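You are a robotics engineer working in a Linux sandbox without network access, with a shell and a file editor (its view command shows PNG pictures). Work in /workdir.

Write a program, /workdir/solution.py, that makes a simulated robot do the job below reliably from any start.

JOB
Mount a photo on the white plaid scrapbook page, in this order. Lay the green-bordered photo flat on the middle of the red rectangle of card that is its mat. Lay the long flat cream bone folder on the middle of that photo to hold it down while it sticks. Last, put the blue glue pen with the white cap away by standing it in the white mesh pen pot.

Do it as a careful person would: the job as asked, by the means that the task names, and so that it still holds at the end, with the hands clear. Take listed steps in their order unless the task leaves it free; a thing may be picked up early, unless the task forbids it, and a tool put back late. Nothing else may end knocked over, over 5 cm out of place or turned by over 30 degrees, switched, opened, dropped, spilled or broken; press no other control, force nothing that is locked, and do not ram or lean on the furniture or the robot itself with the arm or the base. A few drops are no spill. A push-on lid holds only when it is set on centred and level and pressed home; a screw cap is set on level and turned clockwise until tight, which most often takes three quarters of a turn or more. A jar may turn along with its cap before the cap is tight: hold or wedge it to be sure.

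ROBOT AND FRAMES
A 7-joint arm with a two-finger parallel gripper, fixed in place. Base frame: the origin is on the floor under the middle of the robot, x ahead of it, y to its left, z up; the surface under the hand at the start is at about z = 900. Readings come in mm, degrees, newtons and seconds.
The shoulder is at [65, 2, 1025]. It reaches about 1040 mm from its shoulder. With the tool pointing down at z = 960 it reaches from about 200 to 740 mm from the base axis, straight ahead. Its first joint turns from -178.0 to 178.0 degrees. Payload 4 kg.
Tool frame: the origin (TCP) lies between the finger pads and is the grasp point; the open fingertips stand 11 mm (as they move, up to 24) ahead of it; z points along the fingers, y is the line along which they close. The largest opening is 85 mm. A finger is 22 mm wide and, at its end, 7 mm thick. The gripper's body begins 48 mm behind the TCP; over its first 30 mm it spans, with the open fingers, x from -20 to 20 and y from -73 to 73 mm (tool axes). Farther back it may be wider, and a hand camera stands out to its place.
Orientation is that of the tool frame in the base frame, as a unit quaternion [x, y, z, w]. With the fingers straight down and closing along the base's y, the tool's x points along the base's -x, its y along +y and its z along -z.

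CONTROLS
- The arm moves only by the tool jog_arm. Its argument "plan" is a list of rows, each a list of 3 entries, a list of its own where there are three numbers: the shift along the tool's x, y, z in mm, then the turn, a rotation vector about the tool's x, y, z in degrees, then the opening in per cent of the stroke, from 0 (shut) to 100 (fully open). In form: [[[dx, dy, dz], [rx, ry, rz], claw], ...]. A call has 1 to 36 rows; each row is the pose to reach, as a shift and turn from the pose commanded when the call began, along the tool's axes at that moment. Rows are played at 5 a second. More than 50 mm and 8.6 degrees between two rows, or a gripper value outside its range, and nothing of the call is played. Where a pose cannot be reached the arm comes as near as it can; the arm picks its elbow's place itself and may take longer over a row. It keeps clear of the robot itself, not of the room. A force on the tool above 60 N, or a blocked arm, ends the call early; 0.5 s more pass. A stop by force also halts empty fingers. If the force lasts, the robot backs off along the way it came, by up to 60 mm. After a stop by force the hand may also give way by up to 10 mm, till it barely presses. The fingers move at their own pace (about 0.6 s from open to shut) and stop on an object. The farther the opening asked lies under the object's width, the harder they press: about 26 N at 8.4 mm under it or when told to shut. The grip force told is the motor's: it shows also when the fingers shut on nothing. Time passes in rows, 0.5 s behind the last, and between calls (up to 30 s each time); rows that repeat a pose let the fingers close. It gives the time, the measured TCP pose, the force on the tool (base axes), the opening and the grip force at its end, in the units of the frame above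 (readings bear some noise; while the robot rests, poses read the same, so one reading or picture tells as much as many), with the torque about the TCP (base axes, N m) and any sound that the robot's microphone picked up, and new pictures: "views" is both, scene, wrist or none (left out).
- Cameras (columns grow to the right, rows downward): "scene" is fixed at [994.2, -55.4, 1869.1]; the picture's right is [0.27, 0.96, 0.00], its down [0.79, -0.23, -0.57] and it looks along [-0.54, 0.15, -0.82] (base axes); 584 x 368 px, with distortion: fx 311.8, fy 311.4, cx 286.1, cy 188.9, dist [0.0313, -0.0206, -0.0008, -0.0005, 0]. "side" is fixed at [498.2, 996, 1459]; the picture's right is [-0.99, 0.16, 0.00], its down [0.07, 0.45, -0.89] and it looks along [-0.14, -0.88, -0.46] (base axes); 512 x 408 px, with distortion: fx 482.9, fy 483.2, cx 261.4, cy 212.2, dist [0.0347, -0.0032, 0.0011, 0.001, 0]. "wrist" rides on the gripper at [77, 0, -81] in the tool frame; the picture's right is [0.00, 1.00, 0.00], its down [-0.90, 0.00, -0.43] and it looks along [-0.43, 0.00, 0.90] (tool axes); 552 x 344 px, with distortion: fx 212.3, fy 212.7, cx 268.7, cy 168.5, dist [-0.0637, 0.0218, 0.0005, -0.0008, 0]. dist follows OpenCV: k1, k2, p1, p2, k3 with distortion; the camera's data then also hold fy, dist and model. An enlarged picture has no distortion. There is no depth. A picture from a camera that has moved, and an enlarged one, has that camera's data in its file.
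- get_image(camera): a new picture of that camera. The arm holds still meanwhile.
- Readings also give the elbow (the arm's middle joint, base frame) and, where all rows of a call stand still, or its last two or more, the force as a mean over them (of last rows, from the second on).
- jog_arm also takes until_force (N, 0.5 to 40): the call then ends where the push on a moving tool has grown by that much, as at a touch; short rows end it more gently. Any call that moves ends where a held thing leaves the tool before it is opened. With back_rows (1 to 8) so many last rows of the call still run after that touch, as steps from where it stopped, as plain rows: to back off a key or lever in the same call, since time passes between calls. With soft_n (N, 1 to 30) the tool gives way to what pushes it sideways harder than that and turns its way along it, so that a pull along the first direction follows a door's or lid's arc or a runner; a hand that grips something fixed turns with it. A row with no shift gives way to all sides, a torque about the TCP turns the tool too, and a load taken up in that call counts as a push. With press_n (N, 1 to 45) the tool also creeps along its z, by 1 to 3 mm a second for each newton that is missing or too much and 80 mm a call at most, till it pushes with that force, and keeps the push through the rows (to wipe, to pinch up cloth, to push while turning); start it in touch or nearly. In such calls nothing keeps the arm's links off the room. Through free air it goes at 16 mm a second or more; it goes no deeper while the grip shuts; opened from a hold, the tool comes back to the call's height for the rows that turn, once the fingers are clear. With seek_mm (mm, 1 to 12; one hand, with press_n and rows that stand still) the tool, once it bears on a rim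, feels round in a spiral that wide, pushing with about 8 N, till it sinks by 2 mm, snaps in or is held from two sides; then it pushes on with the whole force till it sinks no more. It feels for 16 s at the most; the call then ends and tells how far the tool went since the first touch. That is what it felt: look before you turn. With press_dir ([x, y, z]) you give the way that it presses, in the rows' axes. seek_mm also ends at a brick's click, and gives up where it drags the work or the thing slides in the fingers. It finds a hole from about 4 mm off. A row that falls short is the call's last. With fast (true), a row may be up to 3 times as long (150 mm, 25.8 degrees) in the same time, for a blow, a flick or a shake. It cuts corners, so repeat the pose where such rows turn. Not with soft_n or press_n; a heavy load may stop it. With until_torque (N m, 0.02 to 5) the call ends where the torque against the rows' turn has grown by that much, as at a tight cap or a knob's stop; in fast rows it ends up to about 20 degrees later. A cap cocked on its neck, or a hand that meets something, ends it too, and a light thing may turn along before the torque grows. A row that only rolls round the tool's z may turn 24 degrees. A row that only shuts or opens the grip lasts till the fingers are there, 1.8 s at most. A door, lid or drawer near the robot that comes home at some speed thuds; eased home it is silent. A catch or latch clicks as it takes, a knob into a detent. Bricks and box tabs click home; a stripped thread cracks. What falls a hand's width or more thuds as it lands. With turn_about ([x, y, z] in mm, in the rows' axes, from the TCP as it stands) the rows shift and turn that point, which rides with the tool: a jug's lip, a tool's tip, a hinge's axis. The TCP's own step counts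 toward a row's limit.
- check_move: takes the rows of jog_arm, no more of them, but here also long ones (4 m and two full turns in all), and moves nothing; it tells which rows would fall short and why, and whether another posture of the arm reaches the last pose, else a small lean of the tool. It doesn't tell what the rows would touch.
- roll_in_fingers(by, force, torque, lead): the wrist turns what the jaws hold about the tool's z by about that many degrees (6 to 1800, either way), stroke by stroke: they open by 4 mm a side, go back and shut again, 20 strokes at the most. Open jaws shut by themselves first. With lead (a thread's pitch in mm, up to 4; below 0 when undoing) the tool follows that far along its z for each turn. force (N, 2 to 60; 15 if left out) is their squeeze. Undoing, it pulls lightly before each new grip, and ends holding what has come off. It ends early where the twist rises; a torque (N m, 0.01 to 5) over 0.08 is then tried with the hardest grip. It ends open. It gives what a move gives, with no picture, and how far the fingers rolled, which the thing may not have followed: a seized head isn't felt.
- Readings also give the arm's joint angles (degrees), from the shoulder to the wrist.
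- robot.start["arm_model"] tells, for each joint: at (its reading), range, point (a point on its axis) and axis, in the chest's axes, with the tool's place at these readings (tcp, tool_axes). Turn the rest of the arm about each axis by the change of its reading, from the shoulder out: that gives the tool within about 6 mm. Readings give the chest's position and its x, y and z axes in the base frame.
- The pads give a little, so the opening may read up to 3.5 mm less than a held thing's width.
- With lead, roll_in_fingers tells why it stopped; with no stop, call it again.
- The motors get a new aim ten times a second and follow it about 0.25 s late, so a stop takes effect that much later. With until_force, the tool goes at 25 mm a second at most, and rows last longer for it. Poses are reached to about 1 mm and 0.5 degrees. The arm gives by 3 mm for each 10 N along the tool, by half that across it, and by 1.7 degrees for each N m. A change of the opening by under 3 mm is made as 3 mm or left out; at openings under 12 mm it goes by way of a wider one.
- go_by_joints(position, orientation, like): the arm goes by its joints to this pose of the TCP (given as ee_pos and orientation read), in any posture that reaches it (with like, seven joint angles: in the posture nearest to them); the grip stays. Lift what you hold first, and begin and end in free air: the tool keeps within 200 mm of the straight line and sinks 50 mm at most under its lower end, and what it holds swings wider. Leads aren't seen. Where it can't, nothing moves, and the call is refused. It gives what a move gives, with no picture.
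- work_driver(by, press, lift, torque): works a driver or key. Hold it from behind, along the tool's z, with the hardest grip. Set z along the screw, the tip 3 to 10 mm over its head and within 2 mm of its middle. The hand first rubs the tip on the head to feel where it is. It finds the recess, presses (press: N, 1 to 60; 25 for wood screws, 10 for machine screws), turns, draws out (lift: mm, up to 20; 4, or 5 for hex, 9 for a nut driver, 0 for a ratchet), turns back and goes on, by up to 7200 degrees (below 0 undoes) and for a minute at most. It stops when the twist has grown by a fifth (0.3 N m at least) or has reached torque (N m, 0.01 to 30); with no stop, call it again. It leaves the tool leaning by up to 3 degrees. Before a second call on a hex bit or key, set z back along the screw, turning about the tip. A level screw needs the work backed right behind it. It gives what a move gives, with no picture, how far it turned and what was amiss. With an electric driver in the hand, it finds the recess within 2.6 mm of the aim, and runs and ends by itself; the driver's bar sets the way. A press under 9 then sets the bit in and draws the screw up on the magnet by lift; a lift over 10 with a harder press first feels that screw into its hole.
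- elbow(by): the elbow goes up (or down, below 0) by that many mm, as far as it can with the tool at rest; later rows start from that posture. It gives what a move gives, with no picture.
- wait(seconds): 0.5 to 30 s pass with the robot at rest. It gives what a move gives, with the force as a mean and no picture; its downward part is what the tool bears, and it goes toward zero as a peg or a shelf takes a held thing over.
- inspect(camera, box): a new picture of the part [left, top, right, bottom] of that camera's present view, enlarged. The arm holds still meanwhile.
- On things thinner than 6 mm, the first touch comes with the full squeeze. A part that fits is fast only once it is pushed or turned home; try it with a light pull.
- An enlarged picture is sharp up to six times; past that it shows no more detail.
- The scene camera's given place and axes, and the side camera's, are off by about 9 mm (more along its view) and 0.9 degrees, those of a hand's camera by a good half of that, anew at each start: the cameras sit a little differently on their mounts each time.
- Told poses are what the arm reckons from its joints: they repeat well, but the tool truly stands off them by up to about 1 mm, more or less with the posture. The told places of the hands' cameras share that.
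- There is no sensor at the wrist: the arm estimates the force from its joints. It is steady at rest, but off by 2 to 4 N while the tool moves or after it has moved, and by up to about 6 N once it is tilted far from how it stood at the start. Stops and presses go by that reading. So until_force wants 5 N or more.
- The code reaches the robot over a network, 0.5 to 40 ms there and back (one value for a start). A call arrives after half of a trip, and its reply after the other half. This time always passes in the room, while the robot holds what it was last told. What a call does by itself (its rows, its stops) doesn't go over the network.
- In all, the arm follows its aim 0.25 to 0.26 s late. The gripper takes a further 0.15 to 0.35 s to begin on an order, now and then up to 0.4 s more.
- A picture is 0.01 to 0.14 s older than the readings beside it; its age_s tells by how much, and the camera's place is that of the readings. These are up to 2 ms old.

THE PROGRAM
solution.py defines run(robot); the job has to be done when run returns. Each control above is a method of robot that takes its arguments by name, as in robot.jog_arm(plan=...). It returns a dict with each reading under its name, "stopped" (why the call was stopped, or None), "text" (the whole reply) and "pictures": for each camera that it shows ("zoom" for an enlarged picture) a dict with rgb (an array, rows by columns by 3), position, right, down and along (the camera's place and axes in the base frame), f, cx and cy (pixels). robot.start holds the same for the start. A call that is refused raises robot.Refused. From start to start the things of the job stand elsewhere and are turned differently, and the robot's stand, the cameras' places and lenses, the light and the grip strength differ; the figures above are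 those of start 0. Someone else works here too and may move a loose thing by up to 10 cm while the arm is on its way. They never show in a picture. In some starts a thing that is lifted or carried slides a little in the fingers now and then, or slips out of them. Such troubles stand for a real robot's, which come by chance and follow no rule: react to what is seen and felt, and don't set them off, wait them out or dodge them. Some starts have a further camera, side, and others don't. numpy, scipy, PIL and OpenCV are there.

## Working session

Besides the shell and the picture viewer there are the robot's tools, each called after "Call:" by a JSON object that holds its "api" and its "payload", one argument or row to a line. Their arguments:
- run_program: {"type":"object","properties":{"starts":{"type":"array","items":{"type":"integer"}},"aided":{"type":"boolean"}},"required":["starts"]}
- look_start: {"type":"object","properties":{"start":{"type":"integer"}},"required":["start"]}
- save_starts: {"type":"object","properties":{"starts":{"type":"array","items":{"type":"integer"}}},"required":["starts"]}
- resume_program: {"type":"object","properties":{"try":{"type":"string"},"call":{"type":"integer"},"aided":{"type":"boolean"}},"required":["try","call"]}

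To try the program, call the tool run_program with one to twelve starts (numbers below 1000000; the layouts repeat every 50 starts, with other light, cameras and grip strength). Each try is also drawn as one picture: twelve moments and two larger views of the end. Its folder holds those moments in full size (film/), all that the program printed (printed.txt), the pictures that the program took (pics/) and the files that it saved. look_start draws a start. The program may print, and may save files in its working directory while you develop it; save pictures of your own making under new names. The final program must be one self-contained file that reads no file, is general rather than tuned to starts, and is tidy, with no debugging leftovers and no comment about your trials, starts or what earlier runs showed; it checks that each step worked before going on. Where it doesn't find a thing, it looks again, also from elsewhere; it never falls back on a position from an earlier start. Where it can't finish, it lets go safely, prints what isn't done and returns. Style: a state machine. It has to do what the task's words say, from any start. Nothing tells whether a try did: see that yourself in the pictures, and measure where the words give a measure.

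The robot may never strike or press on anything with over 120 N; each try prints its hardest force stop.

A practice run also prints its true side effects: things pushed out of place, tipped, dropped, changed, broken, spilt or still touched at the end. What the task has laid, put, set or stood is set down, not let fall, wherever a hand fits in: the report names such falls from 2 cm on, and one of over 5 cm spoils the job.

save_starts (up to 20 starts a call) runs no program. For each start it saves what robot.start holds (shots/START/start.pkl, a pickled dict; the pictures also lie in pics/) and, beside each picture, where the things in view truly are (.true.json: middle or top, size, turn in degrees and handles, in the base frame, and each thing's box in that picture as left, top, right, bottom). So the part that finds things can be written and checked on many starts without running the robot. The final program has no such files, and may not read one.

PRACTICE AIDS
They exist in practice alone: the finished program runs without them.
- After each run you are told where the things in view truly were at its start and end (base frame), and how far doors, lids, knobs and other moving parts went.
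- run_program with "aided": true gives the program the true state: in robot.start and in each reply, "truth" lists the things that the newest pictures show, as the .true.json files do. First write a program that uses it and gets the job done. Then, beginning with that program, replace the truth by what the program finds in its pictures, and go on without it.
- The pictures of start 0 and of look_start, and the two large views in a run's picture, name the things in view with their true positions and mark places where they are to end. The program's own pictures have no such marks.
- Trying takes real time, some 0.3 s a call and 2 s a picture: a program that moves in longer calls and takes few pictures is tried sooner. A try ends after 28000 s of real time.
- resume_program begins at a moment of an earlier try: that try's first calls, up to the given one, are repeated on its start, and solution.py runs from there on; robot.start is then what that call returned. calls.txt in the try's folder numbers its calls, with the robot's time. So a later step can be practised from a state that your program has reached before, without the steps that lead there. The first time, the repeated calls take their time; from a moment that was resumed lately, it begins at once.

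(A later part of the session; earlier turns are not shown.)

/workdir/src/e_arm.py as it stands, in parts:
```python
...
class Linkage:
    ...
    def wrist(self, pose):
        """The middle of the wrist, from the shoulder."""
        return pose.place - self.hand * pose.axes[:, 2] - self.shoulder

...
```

Call:
{"api": "run_program", "payload": {
  "starts": [40,41,42,43,44,45,46,47,48,49],
  "aided": false
}}

```text
start 40: the program ran to its end; ended at 229 s after 112 calls; force stops 0; side effects: none; picture: runs/028_start40/film.png
truly, at the start (base frame, mm): green matted photo middle [320.0, 80.0, 900.0], its own corners [[271.0, 147.0, 900.0], [280.0, 7.0, 900.0], [369.0, 13.0, 900.0], [360.0, 153.0, 900.0]], 100% lying open; red matted photo middle [685.0, 95.0, 903.0], its own corners [[642.0, 24.0, 903.0], [767.0, 86.0, 903.0], [728.0, 166.0, 903.0], [602.0, 104.0, 903.0]], 100% lying open; bone folder middle [273.0, 408.0, 903.0], turned 139.0 degrees; glue pen middle [682.0, -197.0, 909.0], turned -84.0 degrees; pen pot middle [205.0, 534.0, 949.0], turned -40.0 degrees; round paper ornament middle [558.0, -40.0, 905.0], turned 0.0 degrees; striped paper ornament middle [570.0, -81.0, 905.0], turned 1.0 degrees; bow tail middle [534.0, -120.0, 906.0]; paper bell middle [549.0, -123.0, 905.0], turned 0.0 degrees; plaid scrapbook page middle [650.0, 0.0, 903.0], its own corners [[497.0, -152.0, 903.0], [802.0, -152.0, 903.0], [802.0, 152.0, 903.0], [498.0, 153.0, 903.0]], 100% lying open
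truly, at the end (base frame, mm): green matted photo middle [683.0, 94.0, 904.0], its own corners [[727.0, 165.0, 904.0], [601.0, 104.0, 904.0], [639.0, 24.0, 904.0], [766.0, 84.0, 904.0]], 100% lying open; red matted photo middle [685.0, 95.0, 903.0], its own corners [[642.0, 24.0, 903.0], [767.0, 86.0, 903.0], [728.0, 166.0, 903.0], [602.0, 104.0, 903.0]], 100% lying open; bone folder middle [682.0, 94.0, 907.0], turned 25.0 degrees; glue pen middle [205.0, 513.0, 964.0], turned 1.0 degrees; pen pot middle [205.0, 534.0, 949.0], turned -40.0 degrees; pen cap middle [205.0, 502.0, 1012.0], turned 1.0 degrees; rubber roller middle [480.0, 660.0, 916.0], turned to 0.0 degrees (shut 0.0, open 360.0)
truly, parts that move: tape gun cover turns from 0 (shut) to 120 (open) degrees: -0 at the start, -0 to -0 on the way, -0 at the end; tape gun roller turns from 0 (shut) to 360 (open) degrees: 0 at the start, 0 to 0 on the way, 0 at the end; tape gun trigger slides from 0 (shut) to 6 (open) mm: -0 at the start, -0 to -0 on the way, -0 at the end; rubber roller turns from 0 (shut) to 360 (open) degrees: 0 at the start, 0 to 0 on the way, 0 at the end; top drawer slides from 0 (shut) to 475 (open) mm: 0 at the start, 0 to 0 on the way, 0 at the end; embosser lever turns from 0 (shut) to 30 (open) degrees: -0 at the start, -0 to -0 on the way, -0 at the end; left cupboard door turns from 0 (shut) to 108 (open) degrees: 0 at the start, 0 to 0 on the way, 0 at the end; second drawer slides from 0 (shut) to 475 (open) mm: 0 at the start, 0 to 0 on the way, 0 at the end
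All done.

start 41: the program ran to its end; ended at 244 s after 126 calls; force stops 0; side effects: none; picture: runs/028_start41/film.png
truly, at the start (base frame, mm): green matted photo middle [320.0, 30.0, 900.0], its own corners [[271.0, 97.0, 900.0], [280.0, -43.0, 900.0], [369.0, -37.0, 900.0], [360.0, 103.0, 900.0]], 100% lying open; red matted photo middle [685.0, 45.0, 903.0], its own corners [[642.0, -26.0, 903.0], [767.0, 36.0, 903.0], [728.0, 116.0, 903.0], [602.0, 54.0, 903.0]], 100% lying open; bone folder middle [407.0, 198.0, 903.0], turned -61.0 degrees; glue pen middle [682.0, -247.0, 909.0], turned -84.0 degrees; pen pot middle [228.0, 291.0, 949.0], turned -132.0 degrees
truly, at the end (base frame, mm): green matted photo middle [685.0, 44.0, 904.0], its own corners [[728.0, 115.0, 904.0], [602.0, 53.0, 904.0], [641.0, -27.0, 904.0], [767.0, 34.0, 904.0]], 100% lying open; red matted photo middle [685.0, 45.0, 903.0], its own corners [[642.0, -26.0, 903.0], [767.0, 36.0, 903.0], [728.0, 116.0, 903.0], [602.0, 54.0, 903.0]], 100% lying open; bone folder middle [684.0, 43.0, 907.0], turned 25.0 degrees; glue pen middle [235.0, 270.0, 964.0], turned 21.0 degrees; pen pot middle [228.0, 291.0, 949.0], turned -132.0 degrees; pen cap middle [238.0, 260.0, 1012.0], turned 21.0 degrees
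truly, parts that move: tape gun cover turns from 0 (shut) to 120 (open) degrees: -0 at the start, -0 to -0 on the way, -0 at the end; tape gun roller turns from 0 (shut) to 360 (open) degrees: 0 at the start, 0 to 0 on the way, 0 at the end; tape gun trigger slides from 0 (shut) to 6 (open) mm: -0 at the start, -0 to -0 on the way, -0 at the end; rubber roller turns from 0 (shut) to 360 (open) degrees: 0 at the start, 0 to 0 on the way, 0 at the end; embosser lever turns from 0 (shut) to 30 (open) degrees: -0 at the start, -0 to -0 on the way, -0 at the end
PICK_FOLDER: the bone folder is no longer where it was
All done.

start 42: the program ran to its end; ended at 260 s after 127 calls; force stops 0; side effects: none; picture: runs/028_start42/film.png
truly, at the start (base frame, mm): green matted photo middle [370.0, 30.0, 900.0], its own corners [[321.0, 97.0, 900.0], [330.0, -43.0, 900.0], [419.0, -37.0, 900.0], [410.0, 103.0, 900.0]], 100% lying open; red matted photo middle [735.0, 45.0, 903.0], its own corners [[692.0, -26.0, 903.0], [817.0, 36.0, 903.0], [778.0, 116.0, 903.0], [652.0, 54.0, 903.0]], 100% lying open; bone folder middle [340.0, 199.0, 903.0], turned -109.0 degrees; glue pen middle [732.0, -247.0, 909.0], turned -84.0 degrees; pen pot middle [299.0, 442.0, 949.0], turned 161.0 degrees; journaling card middle [650.0, 410.0, 900.0], its own corners [[617.0, 463.0, 900.0], [608.0, 363.0, 900.0], [684.0, 357.0, 900.0], [692.0, 456.0, 900.0]], 100% lying open
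truly, at the end (base frame, mm): green matted photo middle [734.0, 44.0, 904.0], its own corners [[778.0, 114.0, 904.0], [652.0, 53.0, 904.0], [690.0, -27.0, 904.0], [816.0, 34.0, 904.0]], 100% lying open; red matted photo middle [735.0, 45.0, 903.0], its own corners [[692.0, -26.0, 903.0], [817.0, 36.0, 903.0], [778.0, 116.0, 903.0], [652.0, 54.0, 903.0]], 100% lying open; bone folder middle [734.0, 42.0, 907.0], turned 26.0 degrees; glue pen middle [301.0, 420.0, 965.0], turned 1.0 degrees; pen pot middle [299.0, 442.0, 949.0], turned 161.0 degrees; pen cap middle [301.0, 410.0, 1012.0], turned 1.0 degrees; rubber roller middle [530.0, 610.0, 916.0], turned to 0.0 degrees (shut 0.0, open 360.0); brayer roller middle [601.0, 609.0, 910.0], turned -90.0 degrees
truly, parts that move: tape gun cover turns from 0 (shut) to 120 (open) degrees: -0 at the start, -0 to -0 on the way, -0 at the end; tape gun trigger slides from 0 (shut) to 6 (open) mm: -0 at the start, -0 to -0 on the way, -0 at the end; tape gun roller turns from 0 (shut) to 360 (open) degrees: 0 at the start, 0 to 0 on the way, 0 at the end; rubber roller turns from 0 (shut) to 360 (open) degrees: 0 at the start, 0 to 0 on the way, 0 at the end
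All done.

start 43: the program ran to its end; ended at 255 s after 131 calls; force stops 0; side effects: none; picture: runs/028_start43/film.png
truly, at the start (base frame, mm): green matted photo middle [320.0, 30.0, 900.0], its own corners [[271.0, 97.0, 900.0], [280.0, -43.0, 900.0], [369.0, -37.0, 900.0], [360.0, 103.0, 900.0]], 100% lying open; red matted photo middle [685.0, 45.0, 903.0], its own corners [[642.0, -26.0, 903.0], [767.0, 36.0, 903.0], [728.0, 116.0, 903.0], [602.0, 54.0, 903.0]], 100% lying open; bone folder middle [354.0, 202.0, 903.0], turned 118.0 degrees; glue pen middle [682.0, -247.0, 909.0], turned -84.0 degrees; pen pot middle [218.0, 267.0, 949.0], turned -125.0 degrees
truly, at the end (base frame, mm): green matted photo middle [684.0, 45.0, 904.0], its own corners [[727.0, 116.0, 904.0], [601.0, 54.0, 904.0], [641.0, -26.0, 904.0], [766.0, 36.0, 904.0]], 100% lying open; red matted photo middle [685.0, 45.0, 903.0], its own corners [[642.0, -26.0, 903.0], [767.0, 36.0, 903.0], [728.0, 116.0, 903.0], [602.0, 54.0, 903.0]], 100% lying open; bone folder middle [685.0, 44.0, 907.0], turned 26.0 degrees; glue pen middle [226.0, 246.0, 965.0], turned 20.0 degrees; pen pot middle [218.0, 267.0, 949.0], turned -125.0 degrees; pen cap middle [229.0, 237.0, 1012.0], turned 20.0 degrees
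truly, parts that move: tape gun cover turns from 0 (shut) to 120 (open) degrees: -0 at the start, -0 to -0 on the way, -0 at the end; tape gun roller turns from 0 (shut) to 360 (open) degrees: 0 at the start, 0 to 0 on the way, 0 at the end; tape gun trigger slides from 0 (shut) to 6 (open) mm: -0 at the start, -0 to -0 on the way, -0 at the end; rubber roller turns from 0 (shut) to 360 (open) degrees: 0 at the start, 0 to 0 on the way, 0 at the end; top drawer slides from 0 (shut) to 475 (open) mm: 0 at the start, 0 to 0 on the way, 0 at the end; embosser lever turns from 0 (shut) to 30 (open) degrees: -0 at the start, -0 to -0 on the way, -0 at the end; left cupboard door turns from 0 (shut) to 108 (open) degrees: 0 at the start, 0 to 0 on the way, 0 at the end; second drawer slides from 0 (shut) to 475 (open) mm: 0 at the start, 0 to 0 on the way, 0 at the end
LAY_FOLDER: stopped in row 10: the held thing left the tool; the commanded pose is now the measured one
All done.

start 44: the program ran to its end; ended at 223 s after 112 calls; force stops 0; side effects: none; picture: runs/028_start44/film.png
truly, at the start (base frame, mm): green matted photo middle [320.0, 80.0, 900.0], its own corners [[271.0, 147.0, 900.0], [280.0, 7.0, 900.0], [369.0, 13.0, 900.0], [360.0, 153.0, 900.0]], 100% lying open; red matted photo middle [685.0, 95.0, 903.0], its own corners [[642.0, 24.0, 903.0], [767.0, 86.0, 903.0], [728.0, 166.0, 903.0], [602.0, 104.0, 903.0]], 100% lying open; bone folder middle [352.0, 216.0, 903.0], turned 46.0 degrees; glue pen middle [682.0, -197.0, 909.0], turned -84.0 degrees; pen pot middle [325.0, 397.0, 949.0], turned -124.0 degrees; round paper ornament middle [558.0, -40.0, 905.0], turned 0.0 degrees; bow tail middle [534.0, -120.0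, 906.0]; striped paper ornament middle [570.0, -82.0, 905.0], turned 1.0 degrees; paper bell middle [549.0, -123.0, 905.0], turned 0.0 degrees; bow tail middle [575.0, -102.0, 904.0]; plaid scrapbook page middle [650.0, 0.0, 903.0], its own corners [[497.0, -152.0, 903.0], [802.0, -153.0, 903.0], [802.0, 152.0, 903.0], [498.0, 152.0, 903.0]], 100% lying open; adhesive roll middle [311.0, -259.0, 910.0], turned 0.0 degrees; tape gun cover middle [285.0, -288.0, 934.0], turned to -0.0 degrees (shut 0.0, open 120.0); hanging twine middle [701.0, -49.0, 904.0]
truly, at the end (base frame, mm): green matted photo middle [683.0, 96.0, 904.0], its own corners [[726.0, 167.0, 904.0], [601.0, 105.0, 904.0], [640.0, 25.0, 904.0], [766.0, 87.0, 904.0]], 100% lying open; red matted photo middle [684.0, 95.0, 903.0], its own corners [[642.0, 24.0, 903.0], [767.0, 87.0, 903.0], [727.0, 166.0, 903.0], [602.0, 104.0, 903.0]], 100% lying open; bone folder middle [683.0, 96.0, 907.0], turned 26.0 degrees; glue pen middle [324.0, 376.0, 964.0], turned 5.0 degrees; pen pot middle [325.0, 397.0, 949.0], turned -124.0 degrees; pen cap middle [325.0, 364.0, 1011.0], turned 5.0 degrees; rubber roller middle [480.0, 660.0, 916.0], turned to 0.0 degrees (shut 0.0, open 360.0); journaling card middle [600.0, 460.0, 900.0], its own corners [[567.0, 513.0, 900.0], [558.0, 413.0, 900.0], [634.0, 407.0, 900.0], [642.0, 506.0, 900.0]], 100% lying open; top drawer middle [407.0, 450.0, 779.0], slid to 0.0 (shut 0.0, open 475.0); brayer roller middle [551.0, 659.0, 910.0], turned -90.0 degrees
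truly, parts that move: tape gun cover turns from 0 (shut) to 120 (open) degrees: -0 at the start, -0 to -0 on the way, -0 at the end; tape gun roller turns from 0 (shut) to 360 (open) degrees: 0 at the start, 0 to 0 on the way, 0 at the end; tape gun trigger slides from 0 (shut) to 6 (open) mm: -0 at the start, -0 to -0 on the way, -0 at the end; top drawer slides from 0 (shut) to 475 (open) mm: 0 at the start, 0 to 0 on the way, 0 at the end; rubber roller turns from 0 (shut) to 360 (open) degrees: 0 at the start, 0 to 0 on the way, 0 at the end; left cupboard door turns from 0 (shut) to 108 (open) degrees: 0 at the start, 0 to 0 on the way, 0 at the end
All done.

start 45: the program ran to its end; ended at 231 s after 118 calls; force stops 0; side effects: none; picture: runs/028_start45/film.png
truly, at the start (base frame, mm): green matted photo middle [370.0, 30.0, 900.0], its own corners [[321.0, 97.0, 900.0], [330.0, -43.0, 900.0], [419.0, -37.0, 900.0], [410.0, 103.0, 900.0]], 100% lying open; red matted photo middle [735.0, 45.0, 903.0], its own corners [[692.0, -26.0, 903.0], [817.0, 36.0, 903.0], [778.0, 116.0, 903.0], [652.0, 54.0, 903.0]], 100% lying open; bone folder middle [268.0, 141.0, 903.0], turned -90.0 degrees; glue pen middle [732.0, -247.0, 909.0], turned -84.0 degrees; pen pot middle [270.0, 498.0, 949.0], turned -75.0 degrees; tape gun cover middle [335.0, -338.0, 934.0], turned to -0.0 degrees (shut 0.0, open 120.0); adhesive roll middle [361.0, -309.0, 910.0], turned 0.0 degrees; bow tail middle [584.0, -170.0, 906.0]; tape gun middle [341.0, -372.0, 915.0], turned 0.0 degrees; paper bell middle [599.0, -173.0, 905.0], turned 0.0 degrees; round paper ornament middle [608.0, -90.0, 905.0], turned 0.0 degrees; striped paper ornament middle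 [620.0, -132.0, 905.0], turned 1.0 degrees; tape gun roller middle [443.0, -391.0, 919.0], turned to 0.0 degrees (shut 0.0, open 360.0); bow tail middle [625.0, -152.0, 904.0]; bow tail middle [621.0, -205.0, 903.0]; tape gun trigger middle [280.0, -423.0, 917.0], slid to -0.0 (shut 0.0, open 6.0)
truly, at the end (base frame, mm): green matted photo middle [734.0, 45.0, 904.0], its own corners [[776.0, 116.0, 904.0], [651.0, 53.0, 904.0], [691.0, -26.0, 904.0], [816.0, 36.0, 904.0]], 100% lying open; red matted photo middle [735.0, 45.0, 903.0], its own corners [[692.0, -26.0, 903.0], [817.0, 36.0, 903.0], [778.0, 116.0, 903.0], [652.0, 54.0, 903.0]], 100% lying open; bone folder middle [730.0, 43.0, 907.0], turned 27.0 degrees; glue pen middle [270.0, 487.0, 965.0], turned 15.0 degrees; pen pot middle [270.0, 498.0, 949.0], turned -75.0 degrees; pen cap middle [270.0, 487.0, 1013.0], turned 15.0 degrees; rubber roller middle [530.0, 610.0, 916.0], turned to 0.0 degrees (shut 0.0, open 360.0); journaling card middle [650.0, 410.0, 900.0], its own corners [[617.0, 463.0, 900.0], [608.0, 363.0, 900.0], [684.0, 357.0, 900.0], [692.0, 456.0, 900.0]], 100% lying open; top drawer middle [457.0, 400.0, 779.0], slid to 0.0 (shut 0.0, open 475.0); brayer roller middle [601.0, 609.0, 910.0], turned -90.0 degrees
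truly, parts that move: tape gun cover turns from 0 (shut) to 120 (open) degrees: -0 at the start, -0 to -0 on the way, -0 at the end; tape gun roller turns from 0 (shut) to 360 (open) degrees: 0 at the start, 0 to 0 on the way, 0 at the end; tape gun trigger slides from 0 (shut) to 6 (open) mm: -0 at the start, -0 to -0 on the way, -0 at the end; rubber roller turns from 0 (shut) to 360 (open) degrees: 0 at the start, 0 to 0 on the way, 0 at the end; top drawer slides from 0 (shut) to 475 (open) mm: 0 at the start, 0 to 0 on the way, 0 at the end; left cupboard door turns from 0 (shut) to 108 (open) degrees: 0 at the start, 0 to 0 on the way, 0 at the end; second drawer slides from 0 (shut) to 475 (open) mm: 0 at the start, 0 to 0 on the way, 0 at the end
All done.

start 46: the program ran to its end; ended at 244 s after 126 calls; force stops 0; side effects: none; picture: runs/028_start46/film.png
truly, at the start (base frame, mm): green matted photo middle [320.0, -20.0, 900.0], its own corners [[271.0, 47.0, 900.0], [280.0, -93.0, 900.0], [369.0, -87.0, 900.0], [360.0, 53.0, 900.0]], 100% lying open; red matted photo middle [685.0, -5.0, 903.0], its own corners [[642.0, -76.0, 903.0], [767.0, -14.0, 903.0], [728.0, 66.0, 903.0], [602.0, 4.0, 903.0]], 100% lying open; bone folder middle [366.0, 175.0, 903.0], turned 68.0 degrees; glue pen middle [682.0, -297.0, 909.0], turned -84.0 degrees; pen pot middle [224.0, 245.0, 949.0], turned -169.0 degrees; round paper ornament middle [558.0, -140.0, 905.0], turned 0.0 degrees; striped paper ornament middle [570.0, -182.0, 905.0], turned 1.0 degrees; bow tail middle [534.0, -220.0, 906.0]; plaid scrapbook page middle [650.0, -100.0, 903.0], its own corners [[497.0, -252.0, 903.0], [802.0, -253.0, 903.0], [802.0, 52.0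, 903.0], [498.0, 52.0, 903.0]], 100% lying open; paper bell middle [549.0, -223.0, 905.0], turned 0.0 degrees
truly, at the end (base frame, mm): green matted photo middle [682.0, -2.0, 904.0], its own corners [[724.0, 69.0, 904.0], [599.0, 6.0, 904.0], [639.0, -73.0, 904.0], [764.0, -10.0, 904.0]], 100% lying open; red matted photo middle [684.0, -5.0, 903.0], its own corners [[641.0, -76.0, 903.0], [766.0, -13.0, 903.0], [726.0, 67.0, 903.0], [601.0, 4.0, 903.0]], 100% lying open; bone folder middle [683.0, -1.0, 907.0], turned 26.0 degrees; glue pen middle [230.0, 224.0, 964.0], turned 23.0 degrees; pen pot middle [224.0, 245.0, 949.0], turned -169.0 degrees; pen cap middle [233.0, 214.0, 1012.0], turned 23.0 degrees
truly, parts that move: tape gun cover turns from 0 (shut) to 120 (open) degrees: -0 at the start, -0 to -0 on the way, -0 at the end; tape gun roller turns from 0 (shut) to 360 (open) degrees: 0 at the start, 0 to 0 on the way, 0 at the end; tape gun trigger slides from 0 (shut) to 6 (open) mm: -0 at the start, -0 to -0 on the way, -0 at the end; rubber roller turns from 0 (shut) to 360 (open) degrees: 0 at the start, 0 to 0 on the way, 0 at the end
PICK_FOLDER: the fingertips didn't come down beside the bone folder
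All done.

start 47: the program ran to its end; ended at 268 s after 140 calls; force stops 0; side effects: none; picture: runs/028_start47/film.png
truly, at the start (base frame, mm): green matted photo middle [320.0, 30.0, 900.0], its own corners [[271.0, 97.0, 900.0], [280.0, -43.0, 900.0], [369.0, -37.0, 900.0], [360.0, 103.0, 900.0]], 100% lying open; red matted photo middle [685.0, 45.0, 903.0], its own corners [[642.0, -26.0, 903.0], [767.0, 36.0, 903.0], [728.0, 116.0, 903.0], [602.0, 54.0, 903.0]], 100% lying open; bone folder middle [203.0, 195.0, 903.0], turned 111.0 degrees; glue pen middle [682.0, -247.0, 909.0], turned -84.0 degrees; pen pot middle [374.0, 453.0, 949.0], turned 120.0 degrees
truly, at the end (base frame, mm): green matted photo middle [684.0, 44.0, 904.0], its own corners [[726.0, 116.0, 904.0], [602.0, 52.0, 904.0], [642.0, -27.0, 904.0], [767.0, 36.0, 904.0]], 100% lying open; red matted photo middle [685.0, 45.0, 903.0], its own corners [[642.0, -26.0, 903.0], [767.0, 36.0, 903.0], [728.0, 116.0, 903.0], [602.0, 54.0, 903.0]], 100% lying open; bone folder middle [683.0, 43.0, 907.0], turned 27.0 degrees; glue pen middle [375.0, 430.0, 965.0], turned 0.0 degrees; pen pot middle [374.0, 453.0, 949.0], turned 120.0 degrees; pen cap middle [374.0, 420.0, 1012.0], turned 0.0 degrees; rubber roller middle [480.0, 610.0, 916.0], turned to 0.0 degrees (shut 0.0, open 360.0); brayer roller middle [551.0, 609.0, 910.0], turned -90.0 degrees; journaling card middle [600.0, 410.0, 900.0], its own corners [[567.0, 463.0, 900.0], [558.0, 363.0, 900.0], [634.0, 357.0, 900.0], [642.0, 456.0, 900.0]], 100% lying open
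truly, parts that move: tape gun cover turns from 0 (shut) to 120 (open) degrees: -0 at the start, -0 to -0 on the way, -0 at the end; tape gun roller turns from 0 (shut) to 360 (open) degrees: 0 at the start, 0 to 0 on the way, 0 at the end; tape gun trigger slides from 0 (shut) to 6 (open) mm: -0 at the start, -0 to -0 on the way, -0 at the end; rubber roller turns from 0 (shut) to 360 (open) degrees: 0 at the start, 0 to 0 on the way, 0 at the end; embosser lever turns from 0 (shut) to 30 (open) degrees: -0 at the start, -0 to -0 on the way, -0 at the end; embossing die slides from 0 (shut) to 12 (open) mm: -0 at the start, -0 to -0 on the way, -0 at the end
STAND_PEN: stopped in row 4: the held thing left the tool; the commanded pose is now the measured one
All done.

start 48: the program ran to its end; ended at 315 s after 168 calls; force stops 0; side effects: none; picture: runs/028_start48/film.png
truly, at the start (base frame, mm): green matted photo middle [320.0, 30.0, 900.0], its own corners [[271.0, 97.0, 900.0], [280.0, -43.0, 900.0], [369.0, -37.0, 900.0], [360.0, 103.0, 900.0]], 100% lying open; red matted photo middle [685.0, 45.0, 903.0], its own corners [[642.0, -26.0, 903.0], [767.0, 36.0, 903.0], [728.0, 116.0, 903.0], [602.0, 54.0, 903.0]], 100% lying open; bone folder middle [237.0, 178.0, 903.0], turned 114.0 degrees; glue pen middle [682.0, -247.0, 909.0], turned -84.0 degrees; pen pot middle [370.0, 485.0, 949.0], turned 64.0 degrees; journaling card middle [600.0, 410.0, 900.0], its own corners [[567.0, 463.0, 900.0], [558.0, 363.0, 900.0], [634.0, 357.0, 900.0], [642.0, 456.0, 900.0]], 100% lying open; round paper ornament middle [558.0, -90.0, 905.0], turned 0.0 degrees
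truly, at the end (base frame, mm): green matted photo middle [686.0, 43.0, 904.0], its own corners [[730.0, 114.0, 904.0], [604.0, 53.0, 904.0], [642.0, -27.0, 904.0], [768.0, 34.0, 904.0]], 100% lying open; red matted photo middle [685.0, 45.0, 903.0], its own corners [[642.0, -26.0, 903.0], [767.0, 36.0, 903.0], [728.0, 115.0, 903.0], [602.0, 54.0, 903.0]], 100% lying open; bone folder middle [684.0, 42.0, 907.0], turned 26.0 degrees; glue pen middle [370.0, 462.0, 965.0], turned 1.0 degrees; pen pot middle [370.0, 485.0, 949.0], turned 64.0 degrees; pen cap middle [370.0, 453.0, 1012.0], turned 1.0 degrees; rubber roller middle [480.0, 610.0, 916.0], turned to 0.0 degrees (shut 0.0, open 360.0); brayer roller middle [551.0, 609.0, 910.0], turned -90.0 degrees; journaling card middle [600.0, 410.0, 900.0], its own corners [[567.0, 463.0, 900.0], [558.0, 363.0, 900.0], [634.0, 357.0, 900.0], [642.0, 456.0, 900.0]], 100% lying open
truly, parts that move: tape gun cover turns from 0 (shut) to 120 (open) degrees: -0 at the start, -0 to -0 on the way, -0 at the end; tape gun roller turns from 0 (shut) to 360 (open) degrees: 0 at the start, 0 to 0 on the way, 0 at the end; tape gun trigger slides from 0 (shut) to 6 (open) mm: -0 at the start, -0 to -0 on the way, -0 at the end; rubber roller turns from 0 (shut) to 360 (open) degrees: 0 at the start, 0 to 0 on the way, 0 at the end; embosser lever turns from 0 (shut) to 30 (open) degrees: -0 at the start, -0 to -0 on the way, -0 at the end
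STAND_PEN: stopped in row 8: the held thing left the tool; the commanded pose is now the measured one
STAND_PEN: stopped in row 4: the held thing left the tool; the commanded pose is now the measured one
All done.

start 49: the program ran to its end; ended at 247 s after 131 calls; force stops 0; side effects: none; picture: runs/028_start49/film.png
truly, at the start (base frame, mm): green matted photo middle [320.0, 80.0, 900.0], its own corners [[271.0, 147.0, 900.0], [280.0, 7.0, 900.0], [369.0, 13.0, 900.0], [360.0, 153.0, 900.0]], 100% lying open; red matted photo middle [685.0, 95.0, 903.0], its own corners [[642.0, 24.0, 903.0], [767.0, 86.0, 903.0], [728.0, 166.0, 903.0], [602.0, 104.0, 903.0]], 100% lying open; bone folder middle [303.0, 234.0, 903.0], turned 6.0 degrees; glue pen middle [682.0, -197.0, 909.0], turned -84.0 degrees; pen pot middle [301.0, 445.0, 949.0], turned -48.0 degrees; round paper ornament middle [558.0, -40.0, 905.0], turned 0.0 degrees; striped paper ornament middle [570.0, -82.0, 905.0], turned 1.0 degrees; bow tail middle [534.0, -120.0, 906.0]; paper bell middle [549.0, -123.0, 905.0], turned 0.0 degrees; plaid scrapbook page middle [650.0, 0.0, 903.0], its own corners [[497.0, -152.0, 903.0], [802.0, -153.0, 903.0], [802.0, 152.0, 903.0], [498.0, 152.0, 903.0]], 100% lying open; bow tail middle [571.0, -155.0, 903.0]
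truly, at the end (base frame, mm): green matted photo middle [685.0, 96.0, 904.0], its own corners [[729.0, 166.0, 904.0], [603.0, 105.0, 904.0], [641.0, 25.0, 904.0], [768.0, 86.0, 904.0]], 100% lying open; red matted photo middle [685.0, 95.0, 903.0], its own corners [[642.0, 24.0, 903.0], [767.0, 86.0, 903.0], [728.0, 166.0, 903.0], [602.0, 103.0, 903.0]], 100% lying open; bone folder middle [685.0, 97.0, 907.0], turned 27.0 degrees; glue pen middle [302.0, 423.0, 965.0], turned 15.0 degrees; pen pot middle [301.0, 445.0, 949.0], turned -48.0 degrees; pen cap middle [303.0, 413.0, 1012.0], turned 15.0 degrees; rubber roller middle [480.0, 660.0, 916.0], turned to 0.0 degrees (shut 0.0, open 360.0); brayer roller middle [551.0, 659.0, 910.0], turned -90.0 degrees; top drawer middle [407.0, 450.0, 779.0], slid to 0.0 (shut 0.0, open 475.0); journaling card middle [600.0, 460.0, 900.0], its own corners [[567.0, 513.0, 900.0], [558.0, 413.0, 900.0], [634.0, 407.0, 900.0], [642.0, 506.0, 900.0]], 100% lying open
truly, parts that move: tape gun cover turns from 0 (shut) to 120 (open) degrees: -0 at the start, -0 to -0 on the way, -0 at the end; tape gun roller turns from 0 (shut) to 360 (open) degrees: 0 at the start, 0 to 0 on the way, 0 at the end; tape gun trigger slides from 0 (shut) to 6 (open) mm: -0 at the start, -0 to -0 on the way, -0 at the end; rubber roller turns from 0 (shut) to 360 (open) degrees: 0 at the start, 0 to 0 on the way, 0 at the end; top drawer slides from 0 (shut) to 475 (open) mm: 0 at the start, 0 to 0 on the way, 0 at the end; embosser lever turns from 0 (shut) to 30 (open) degrees: -0 at the start, -0 to -0 on the way, -0 at the end; left cupboard door turns from 0 (shut) to 108 (open) degrees: 0 at the start, 0 to 0 on the way, 0 at the end
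LAY_FOLDER: stopped in row 14: the held thing left the tool; the commanded pose is now the measured one
All done.
```

```bash
cd /workdir
python - <<'EOF'
import numpy as np, cv2, glob
R={40:((683,94),(685,95),(682,94),(205,513),(205,534)),41:((685,44),(685,45),(684,43),(235,270),(228,291)),42:((734,44),(735,45),(734,42),(301,420),(299,442)),43:((684,45),(685,45),(685,44),(226,246),(218,267)),44:((683,96),(684,95),(683,96),(324,376),(325,397)),45:((734,45),(735,45),(730,43),(270,487),(270,498)),46:((682,-2),(684,-5),(683,-1),(230,224),(224,245)),47:((684,44),(685,45),(683,43),(375,430),(374,453)),48:((686,43),(685,45),(684,42),(370,462),(370,485)),49:((685,96),(685,95),(685,97),(302,423),(301,445))}
d=lambda a,b:np.linalg.norm(np.subtract(a,b))
for s,(p,m,f,n,o) in R.items(): print(s,'photo-mat %.1f folder-photo %.1f pen-pot %.0f'%(d(p,m),d(f,p),d(n,o)))
ims=[]
for s in R:
    fs=sorted(glob.glob(f'runs/028_start{s}/film/*.png')); im=cv2.imread(fs[-1]); h,w=im.shape[:2]
    o=cv2.resize(im[int(h*.18):int(h*.97),int(w*.33):int(w*.85)],(380,364),interpolation=cv2.INTER_CUBIC); cv2.putText(o,str(s),(4,20),0,0.7,(0,255,255),2); ims.append(o)
cv2.imwrite('v/ends.png',np.vstack([np.hstack(ims[:5]),np.hstack(ims[5:])]))
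EOF
cmp solution.py final_v1.py && echo same; for s in 41 42 46; do echo $s; ls runs/028_start$s/pics | grep -c wrist.png; done; sed -n 38,62p runs/028_start46/calls.txt | tr '\n' ';'; echo; sed -n 24,75p runs/028_start42/calls.txt | awk '{printf "%s:%s ",$1,substr($4,1,5)}'; echo; ls runs/028_start46/pics | grep png | tr '\n' ' '
```

```text
40 photo-mat 2.2 folder-photo 1.0 pen-pot 21
41 photo-mat 1.0 folder-photo 1.4 pen-pot 22
42 photo-mat 1.4 folder-photo 2.0 pen-pot 22
43 photo-mat 1.0 folder-photo 1.4 pen-pot 22
44 photo-mat 1.4 folder-photo 0.0 pen-pot 21
45 photo-mat 1.0 folder-photo 4.5 pen-pot 11
46 photo-mat 3.6 folder-photo 1.4 pen-pot 22
47 photo-mat 1.4 folder-photo 1.4 pen-pot 23
48 photo-mat 2.2 folder-photo 2.2 pen-pot 23
49 photo-mat 1.0 folder-photo 1.0 pen-pot 22
same
41
36
42
36
46
35
38 91.9 s jog_arm;39 96.8 s go_by_joints;40 96.8 s get_image;41 99.3 s go_by_joints;42 99.4 s get_image;43 102.8 s go_by_joints;44 104.4 s jog_arm;45 105.5 s jog_arm;46 105.5 s get_image;47 106.5 s jog_arm;48 106.6 s get_image;49 108.2 s jog_arm;50 110.0 s jog_arm;51 110.7 s jog_arm;52 112.2 s jog_arm;53 114.4 s jog_arm;54 115.9 s jog_arm;55 118.9 s go_by_joints;56 118.9 s get_image;57 122.7 s go_by_joints;58 124.2 s jog_arm;59 125.4 s jog_arm;60 125.4 s get_image;61 126.4 s jog_arm;62 126.4 s get_image;
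24:jog_a 25:get_i 26:jog_a 27:jog_a 28:go_by 29:get_i 30:go_by 31:jog_a 32:jog_a 33:get_i 34:jog_a 35:jog_a 36:get_i 37:jog_a 38:jog_a 39:jog_a 40:get_i 41:jog_a 42:jog_a 43:jog_a 44:jog_a 45:jog_a 46:get_i 47:jog_a 48:get_i 49:inspe 50:jog_a 51:jog_a 52:jog_a 53:jog_a 54:go_by 55:get_i 56:go_by 57:get_i 58:go_by 59:jog_a 60:jog_a 61:get_i 62:jog_a 63:get_i 64:jog_a 65:jog_a 66:jog_a 67:get_i 68:jog_a 69:jog_a 70:jog_a 71:jog_a 72:jog_a 73:jog_a 74:jog_a 75:jog_a 
000_scene.png 000_side.png 000_wrist.png 003_wrist.png 005_wrist.png 008_wrist.png 010_wrist.png 013_wrist.png 016_wrist.png 018_wrist.png 023_wrist.png 027_wrist.png 032_wrist.png 041_wrist.png 043_wrist.png 044_zoom.png 052_wrist.png 055_wrist.png 060_wrist.png 062_wrist.png 072_wrist.png 077_wrist.png 079_wrist.png 083_wrist.png 096_wrist.png 098_wrist.png 100_wrist.png 103_wrist.png 105_wrist.png 110_wrist.png 112_wrist.png 116_wrist.png 128_wrist.png 132_wrist.png 135_wrist.png 139_wrist.png 144_wrist.png 153_wrist.png 
```

View /workdir/v/ends.png

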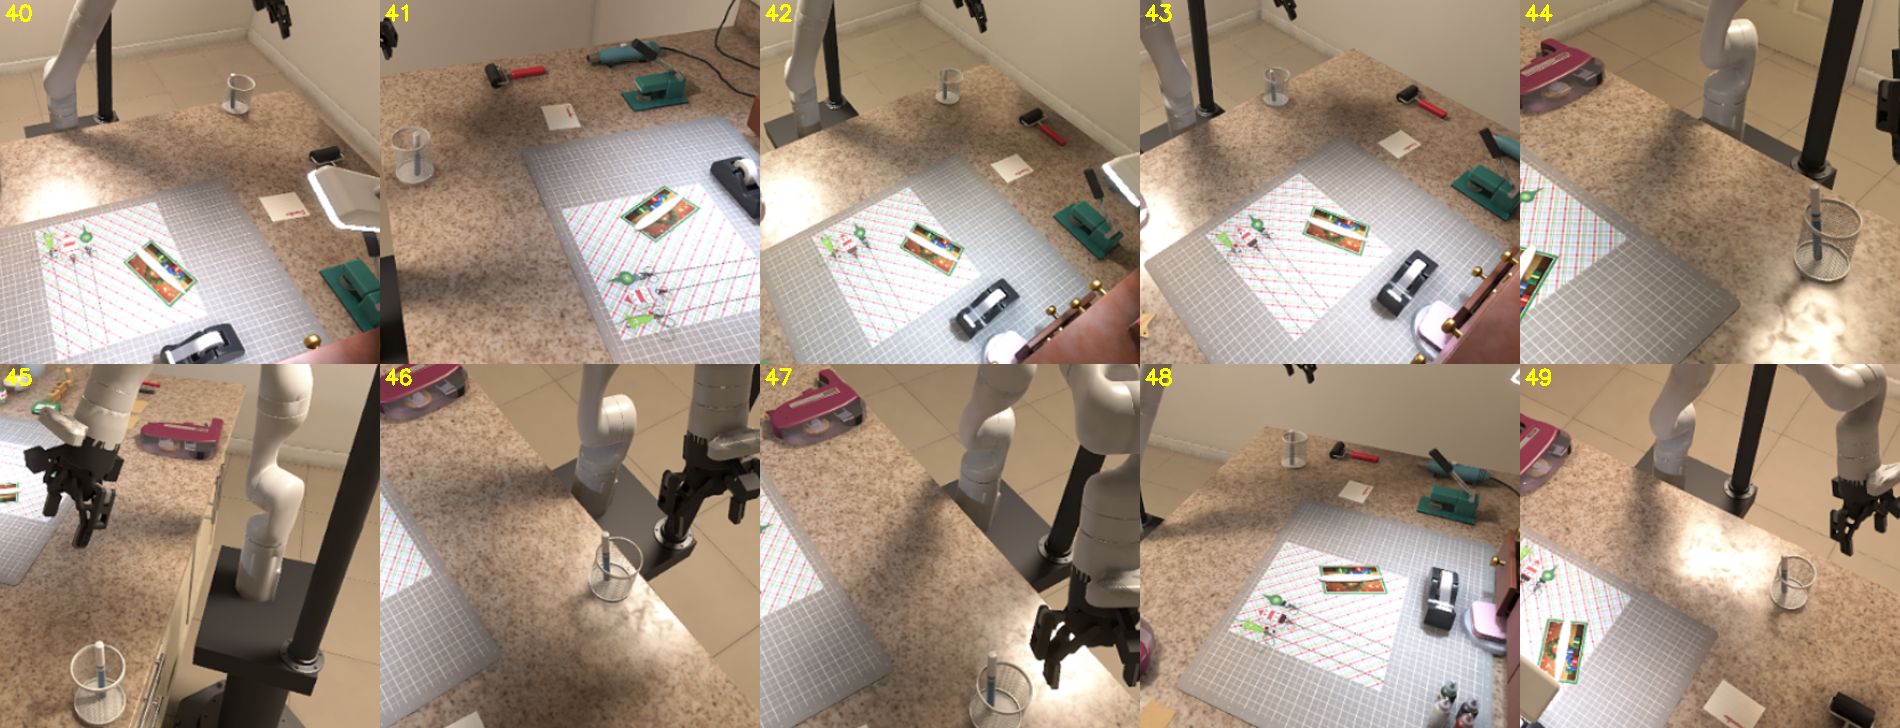

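```bash
cd /workdir && python - <<'EOF'
import numpy as np, cv2, glob
def L(f,t):
    o=cv2.resize(cv2.imread(f),(440,275),interpolation=cv2.INTER_AREA); cv2.putText(o,t,(4,18),0,0.55,(0,255,255),2); return o
W=lambda s:sorted(glob.glob(f'runs/028_start{s}/pics/*wrist.png'))
r1=[L(sorted(glob.glob(f'runs/028_start{s}/film/*.png'))[-1],f'{s} end') for s in (44,45,46,47)]
r2=[L(f,'46 '+f.split('/')[-1][:3]) for f in W(46)[14:18]]
r3=[L(f,'41 '+f.split('/')[-1][:3]) for f in W(41)[14:16]+W(41)[16:18]]
r4=[L(f,'42 '+f.split('/')[-1][:3]) for f in W(42)[9:12]+W(42)[14:15]]
cv2.imwrite('v/b.png',np.vstack([np.hstack(r) for r in (r1,r2,r3,r4)]))
EOF
```

```text
(no output)
```

View /workdir/v/b.png

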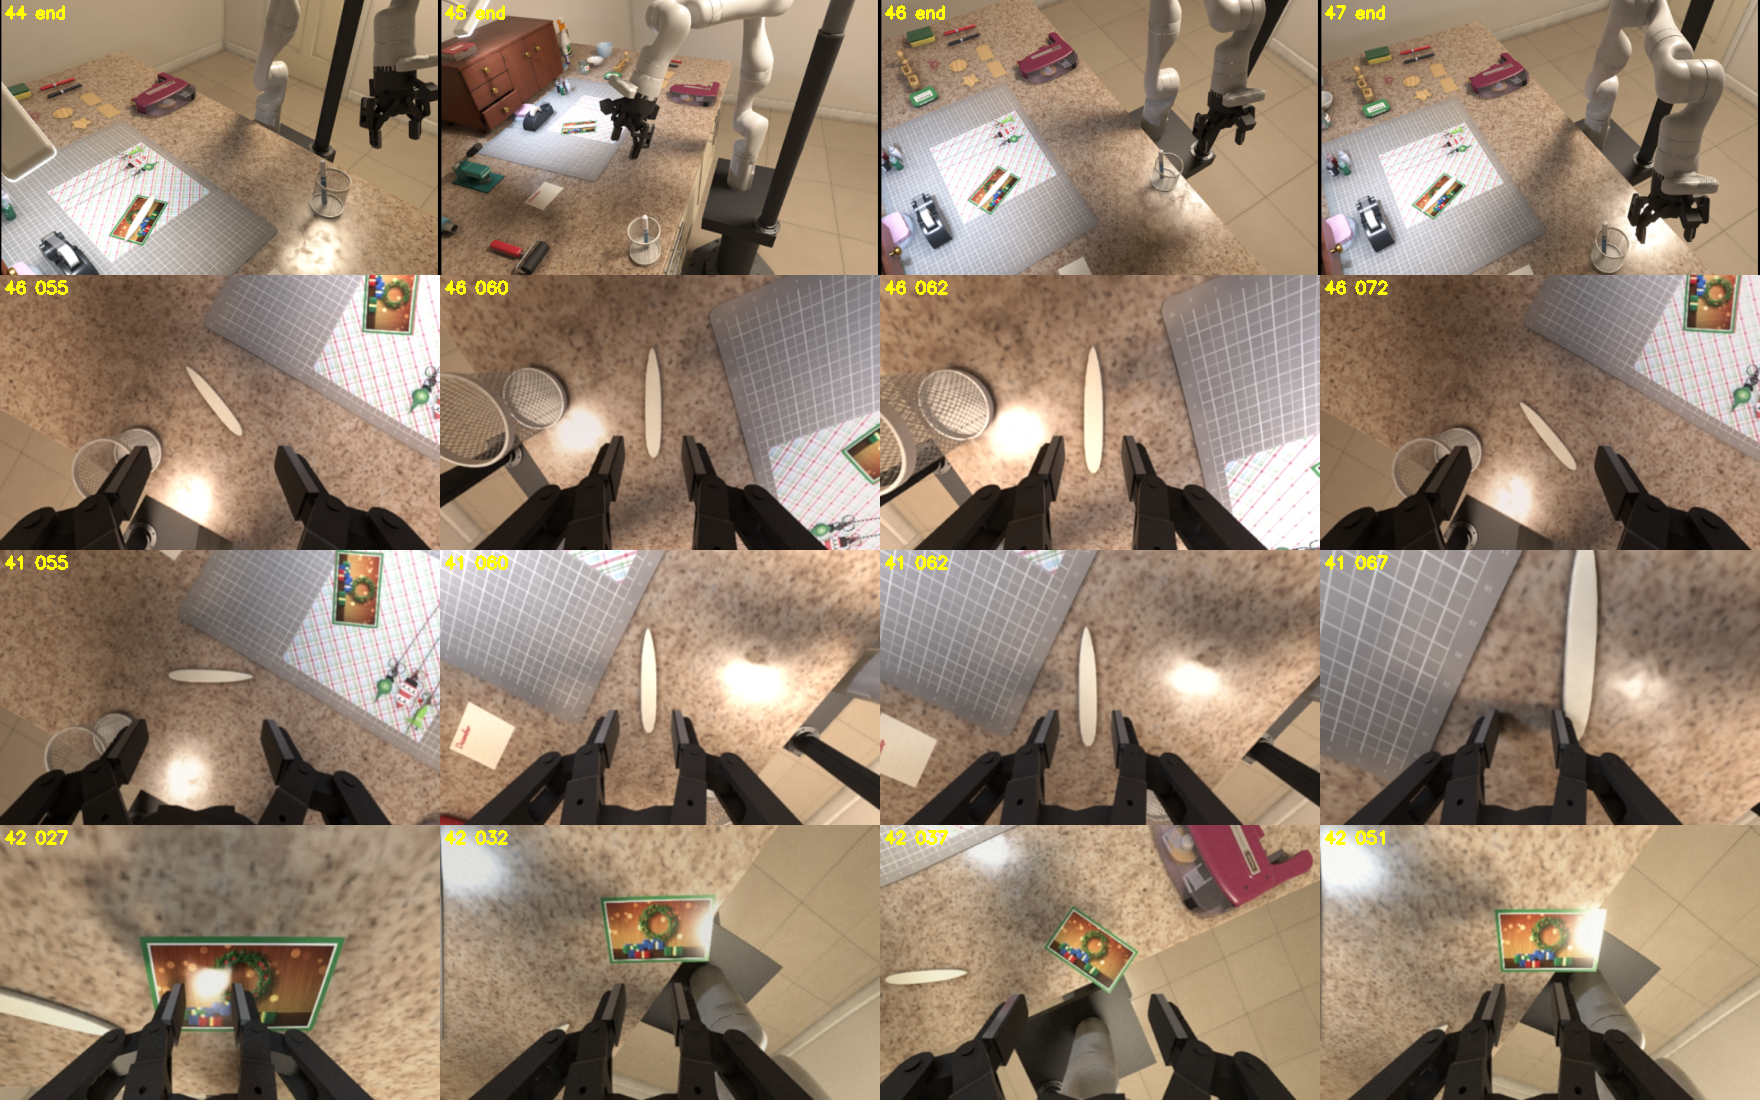

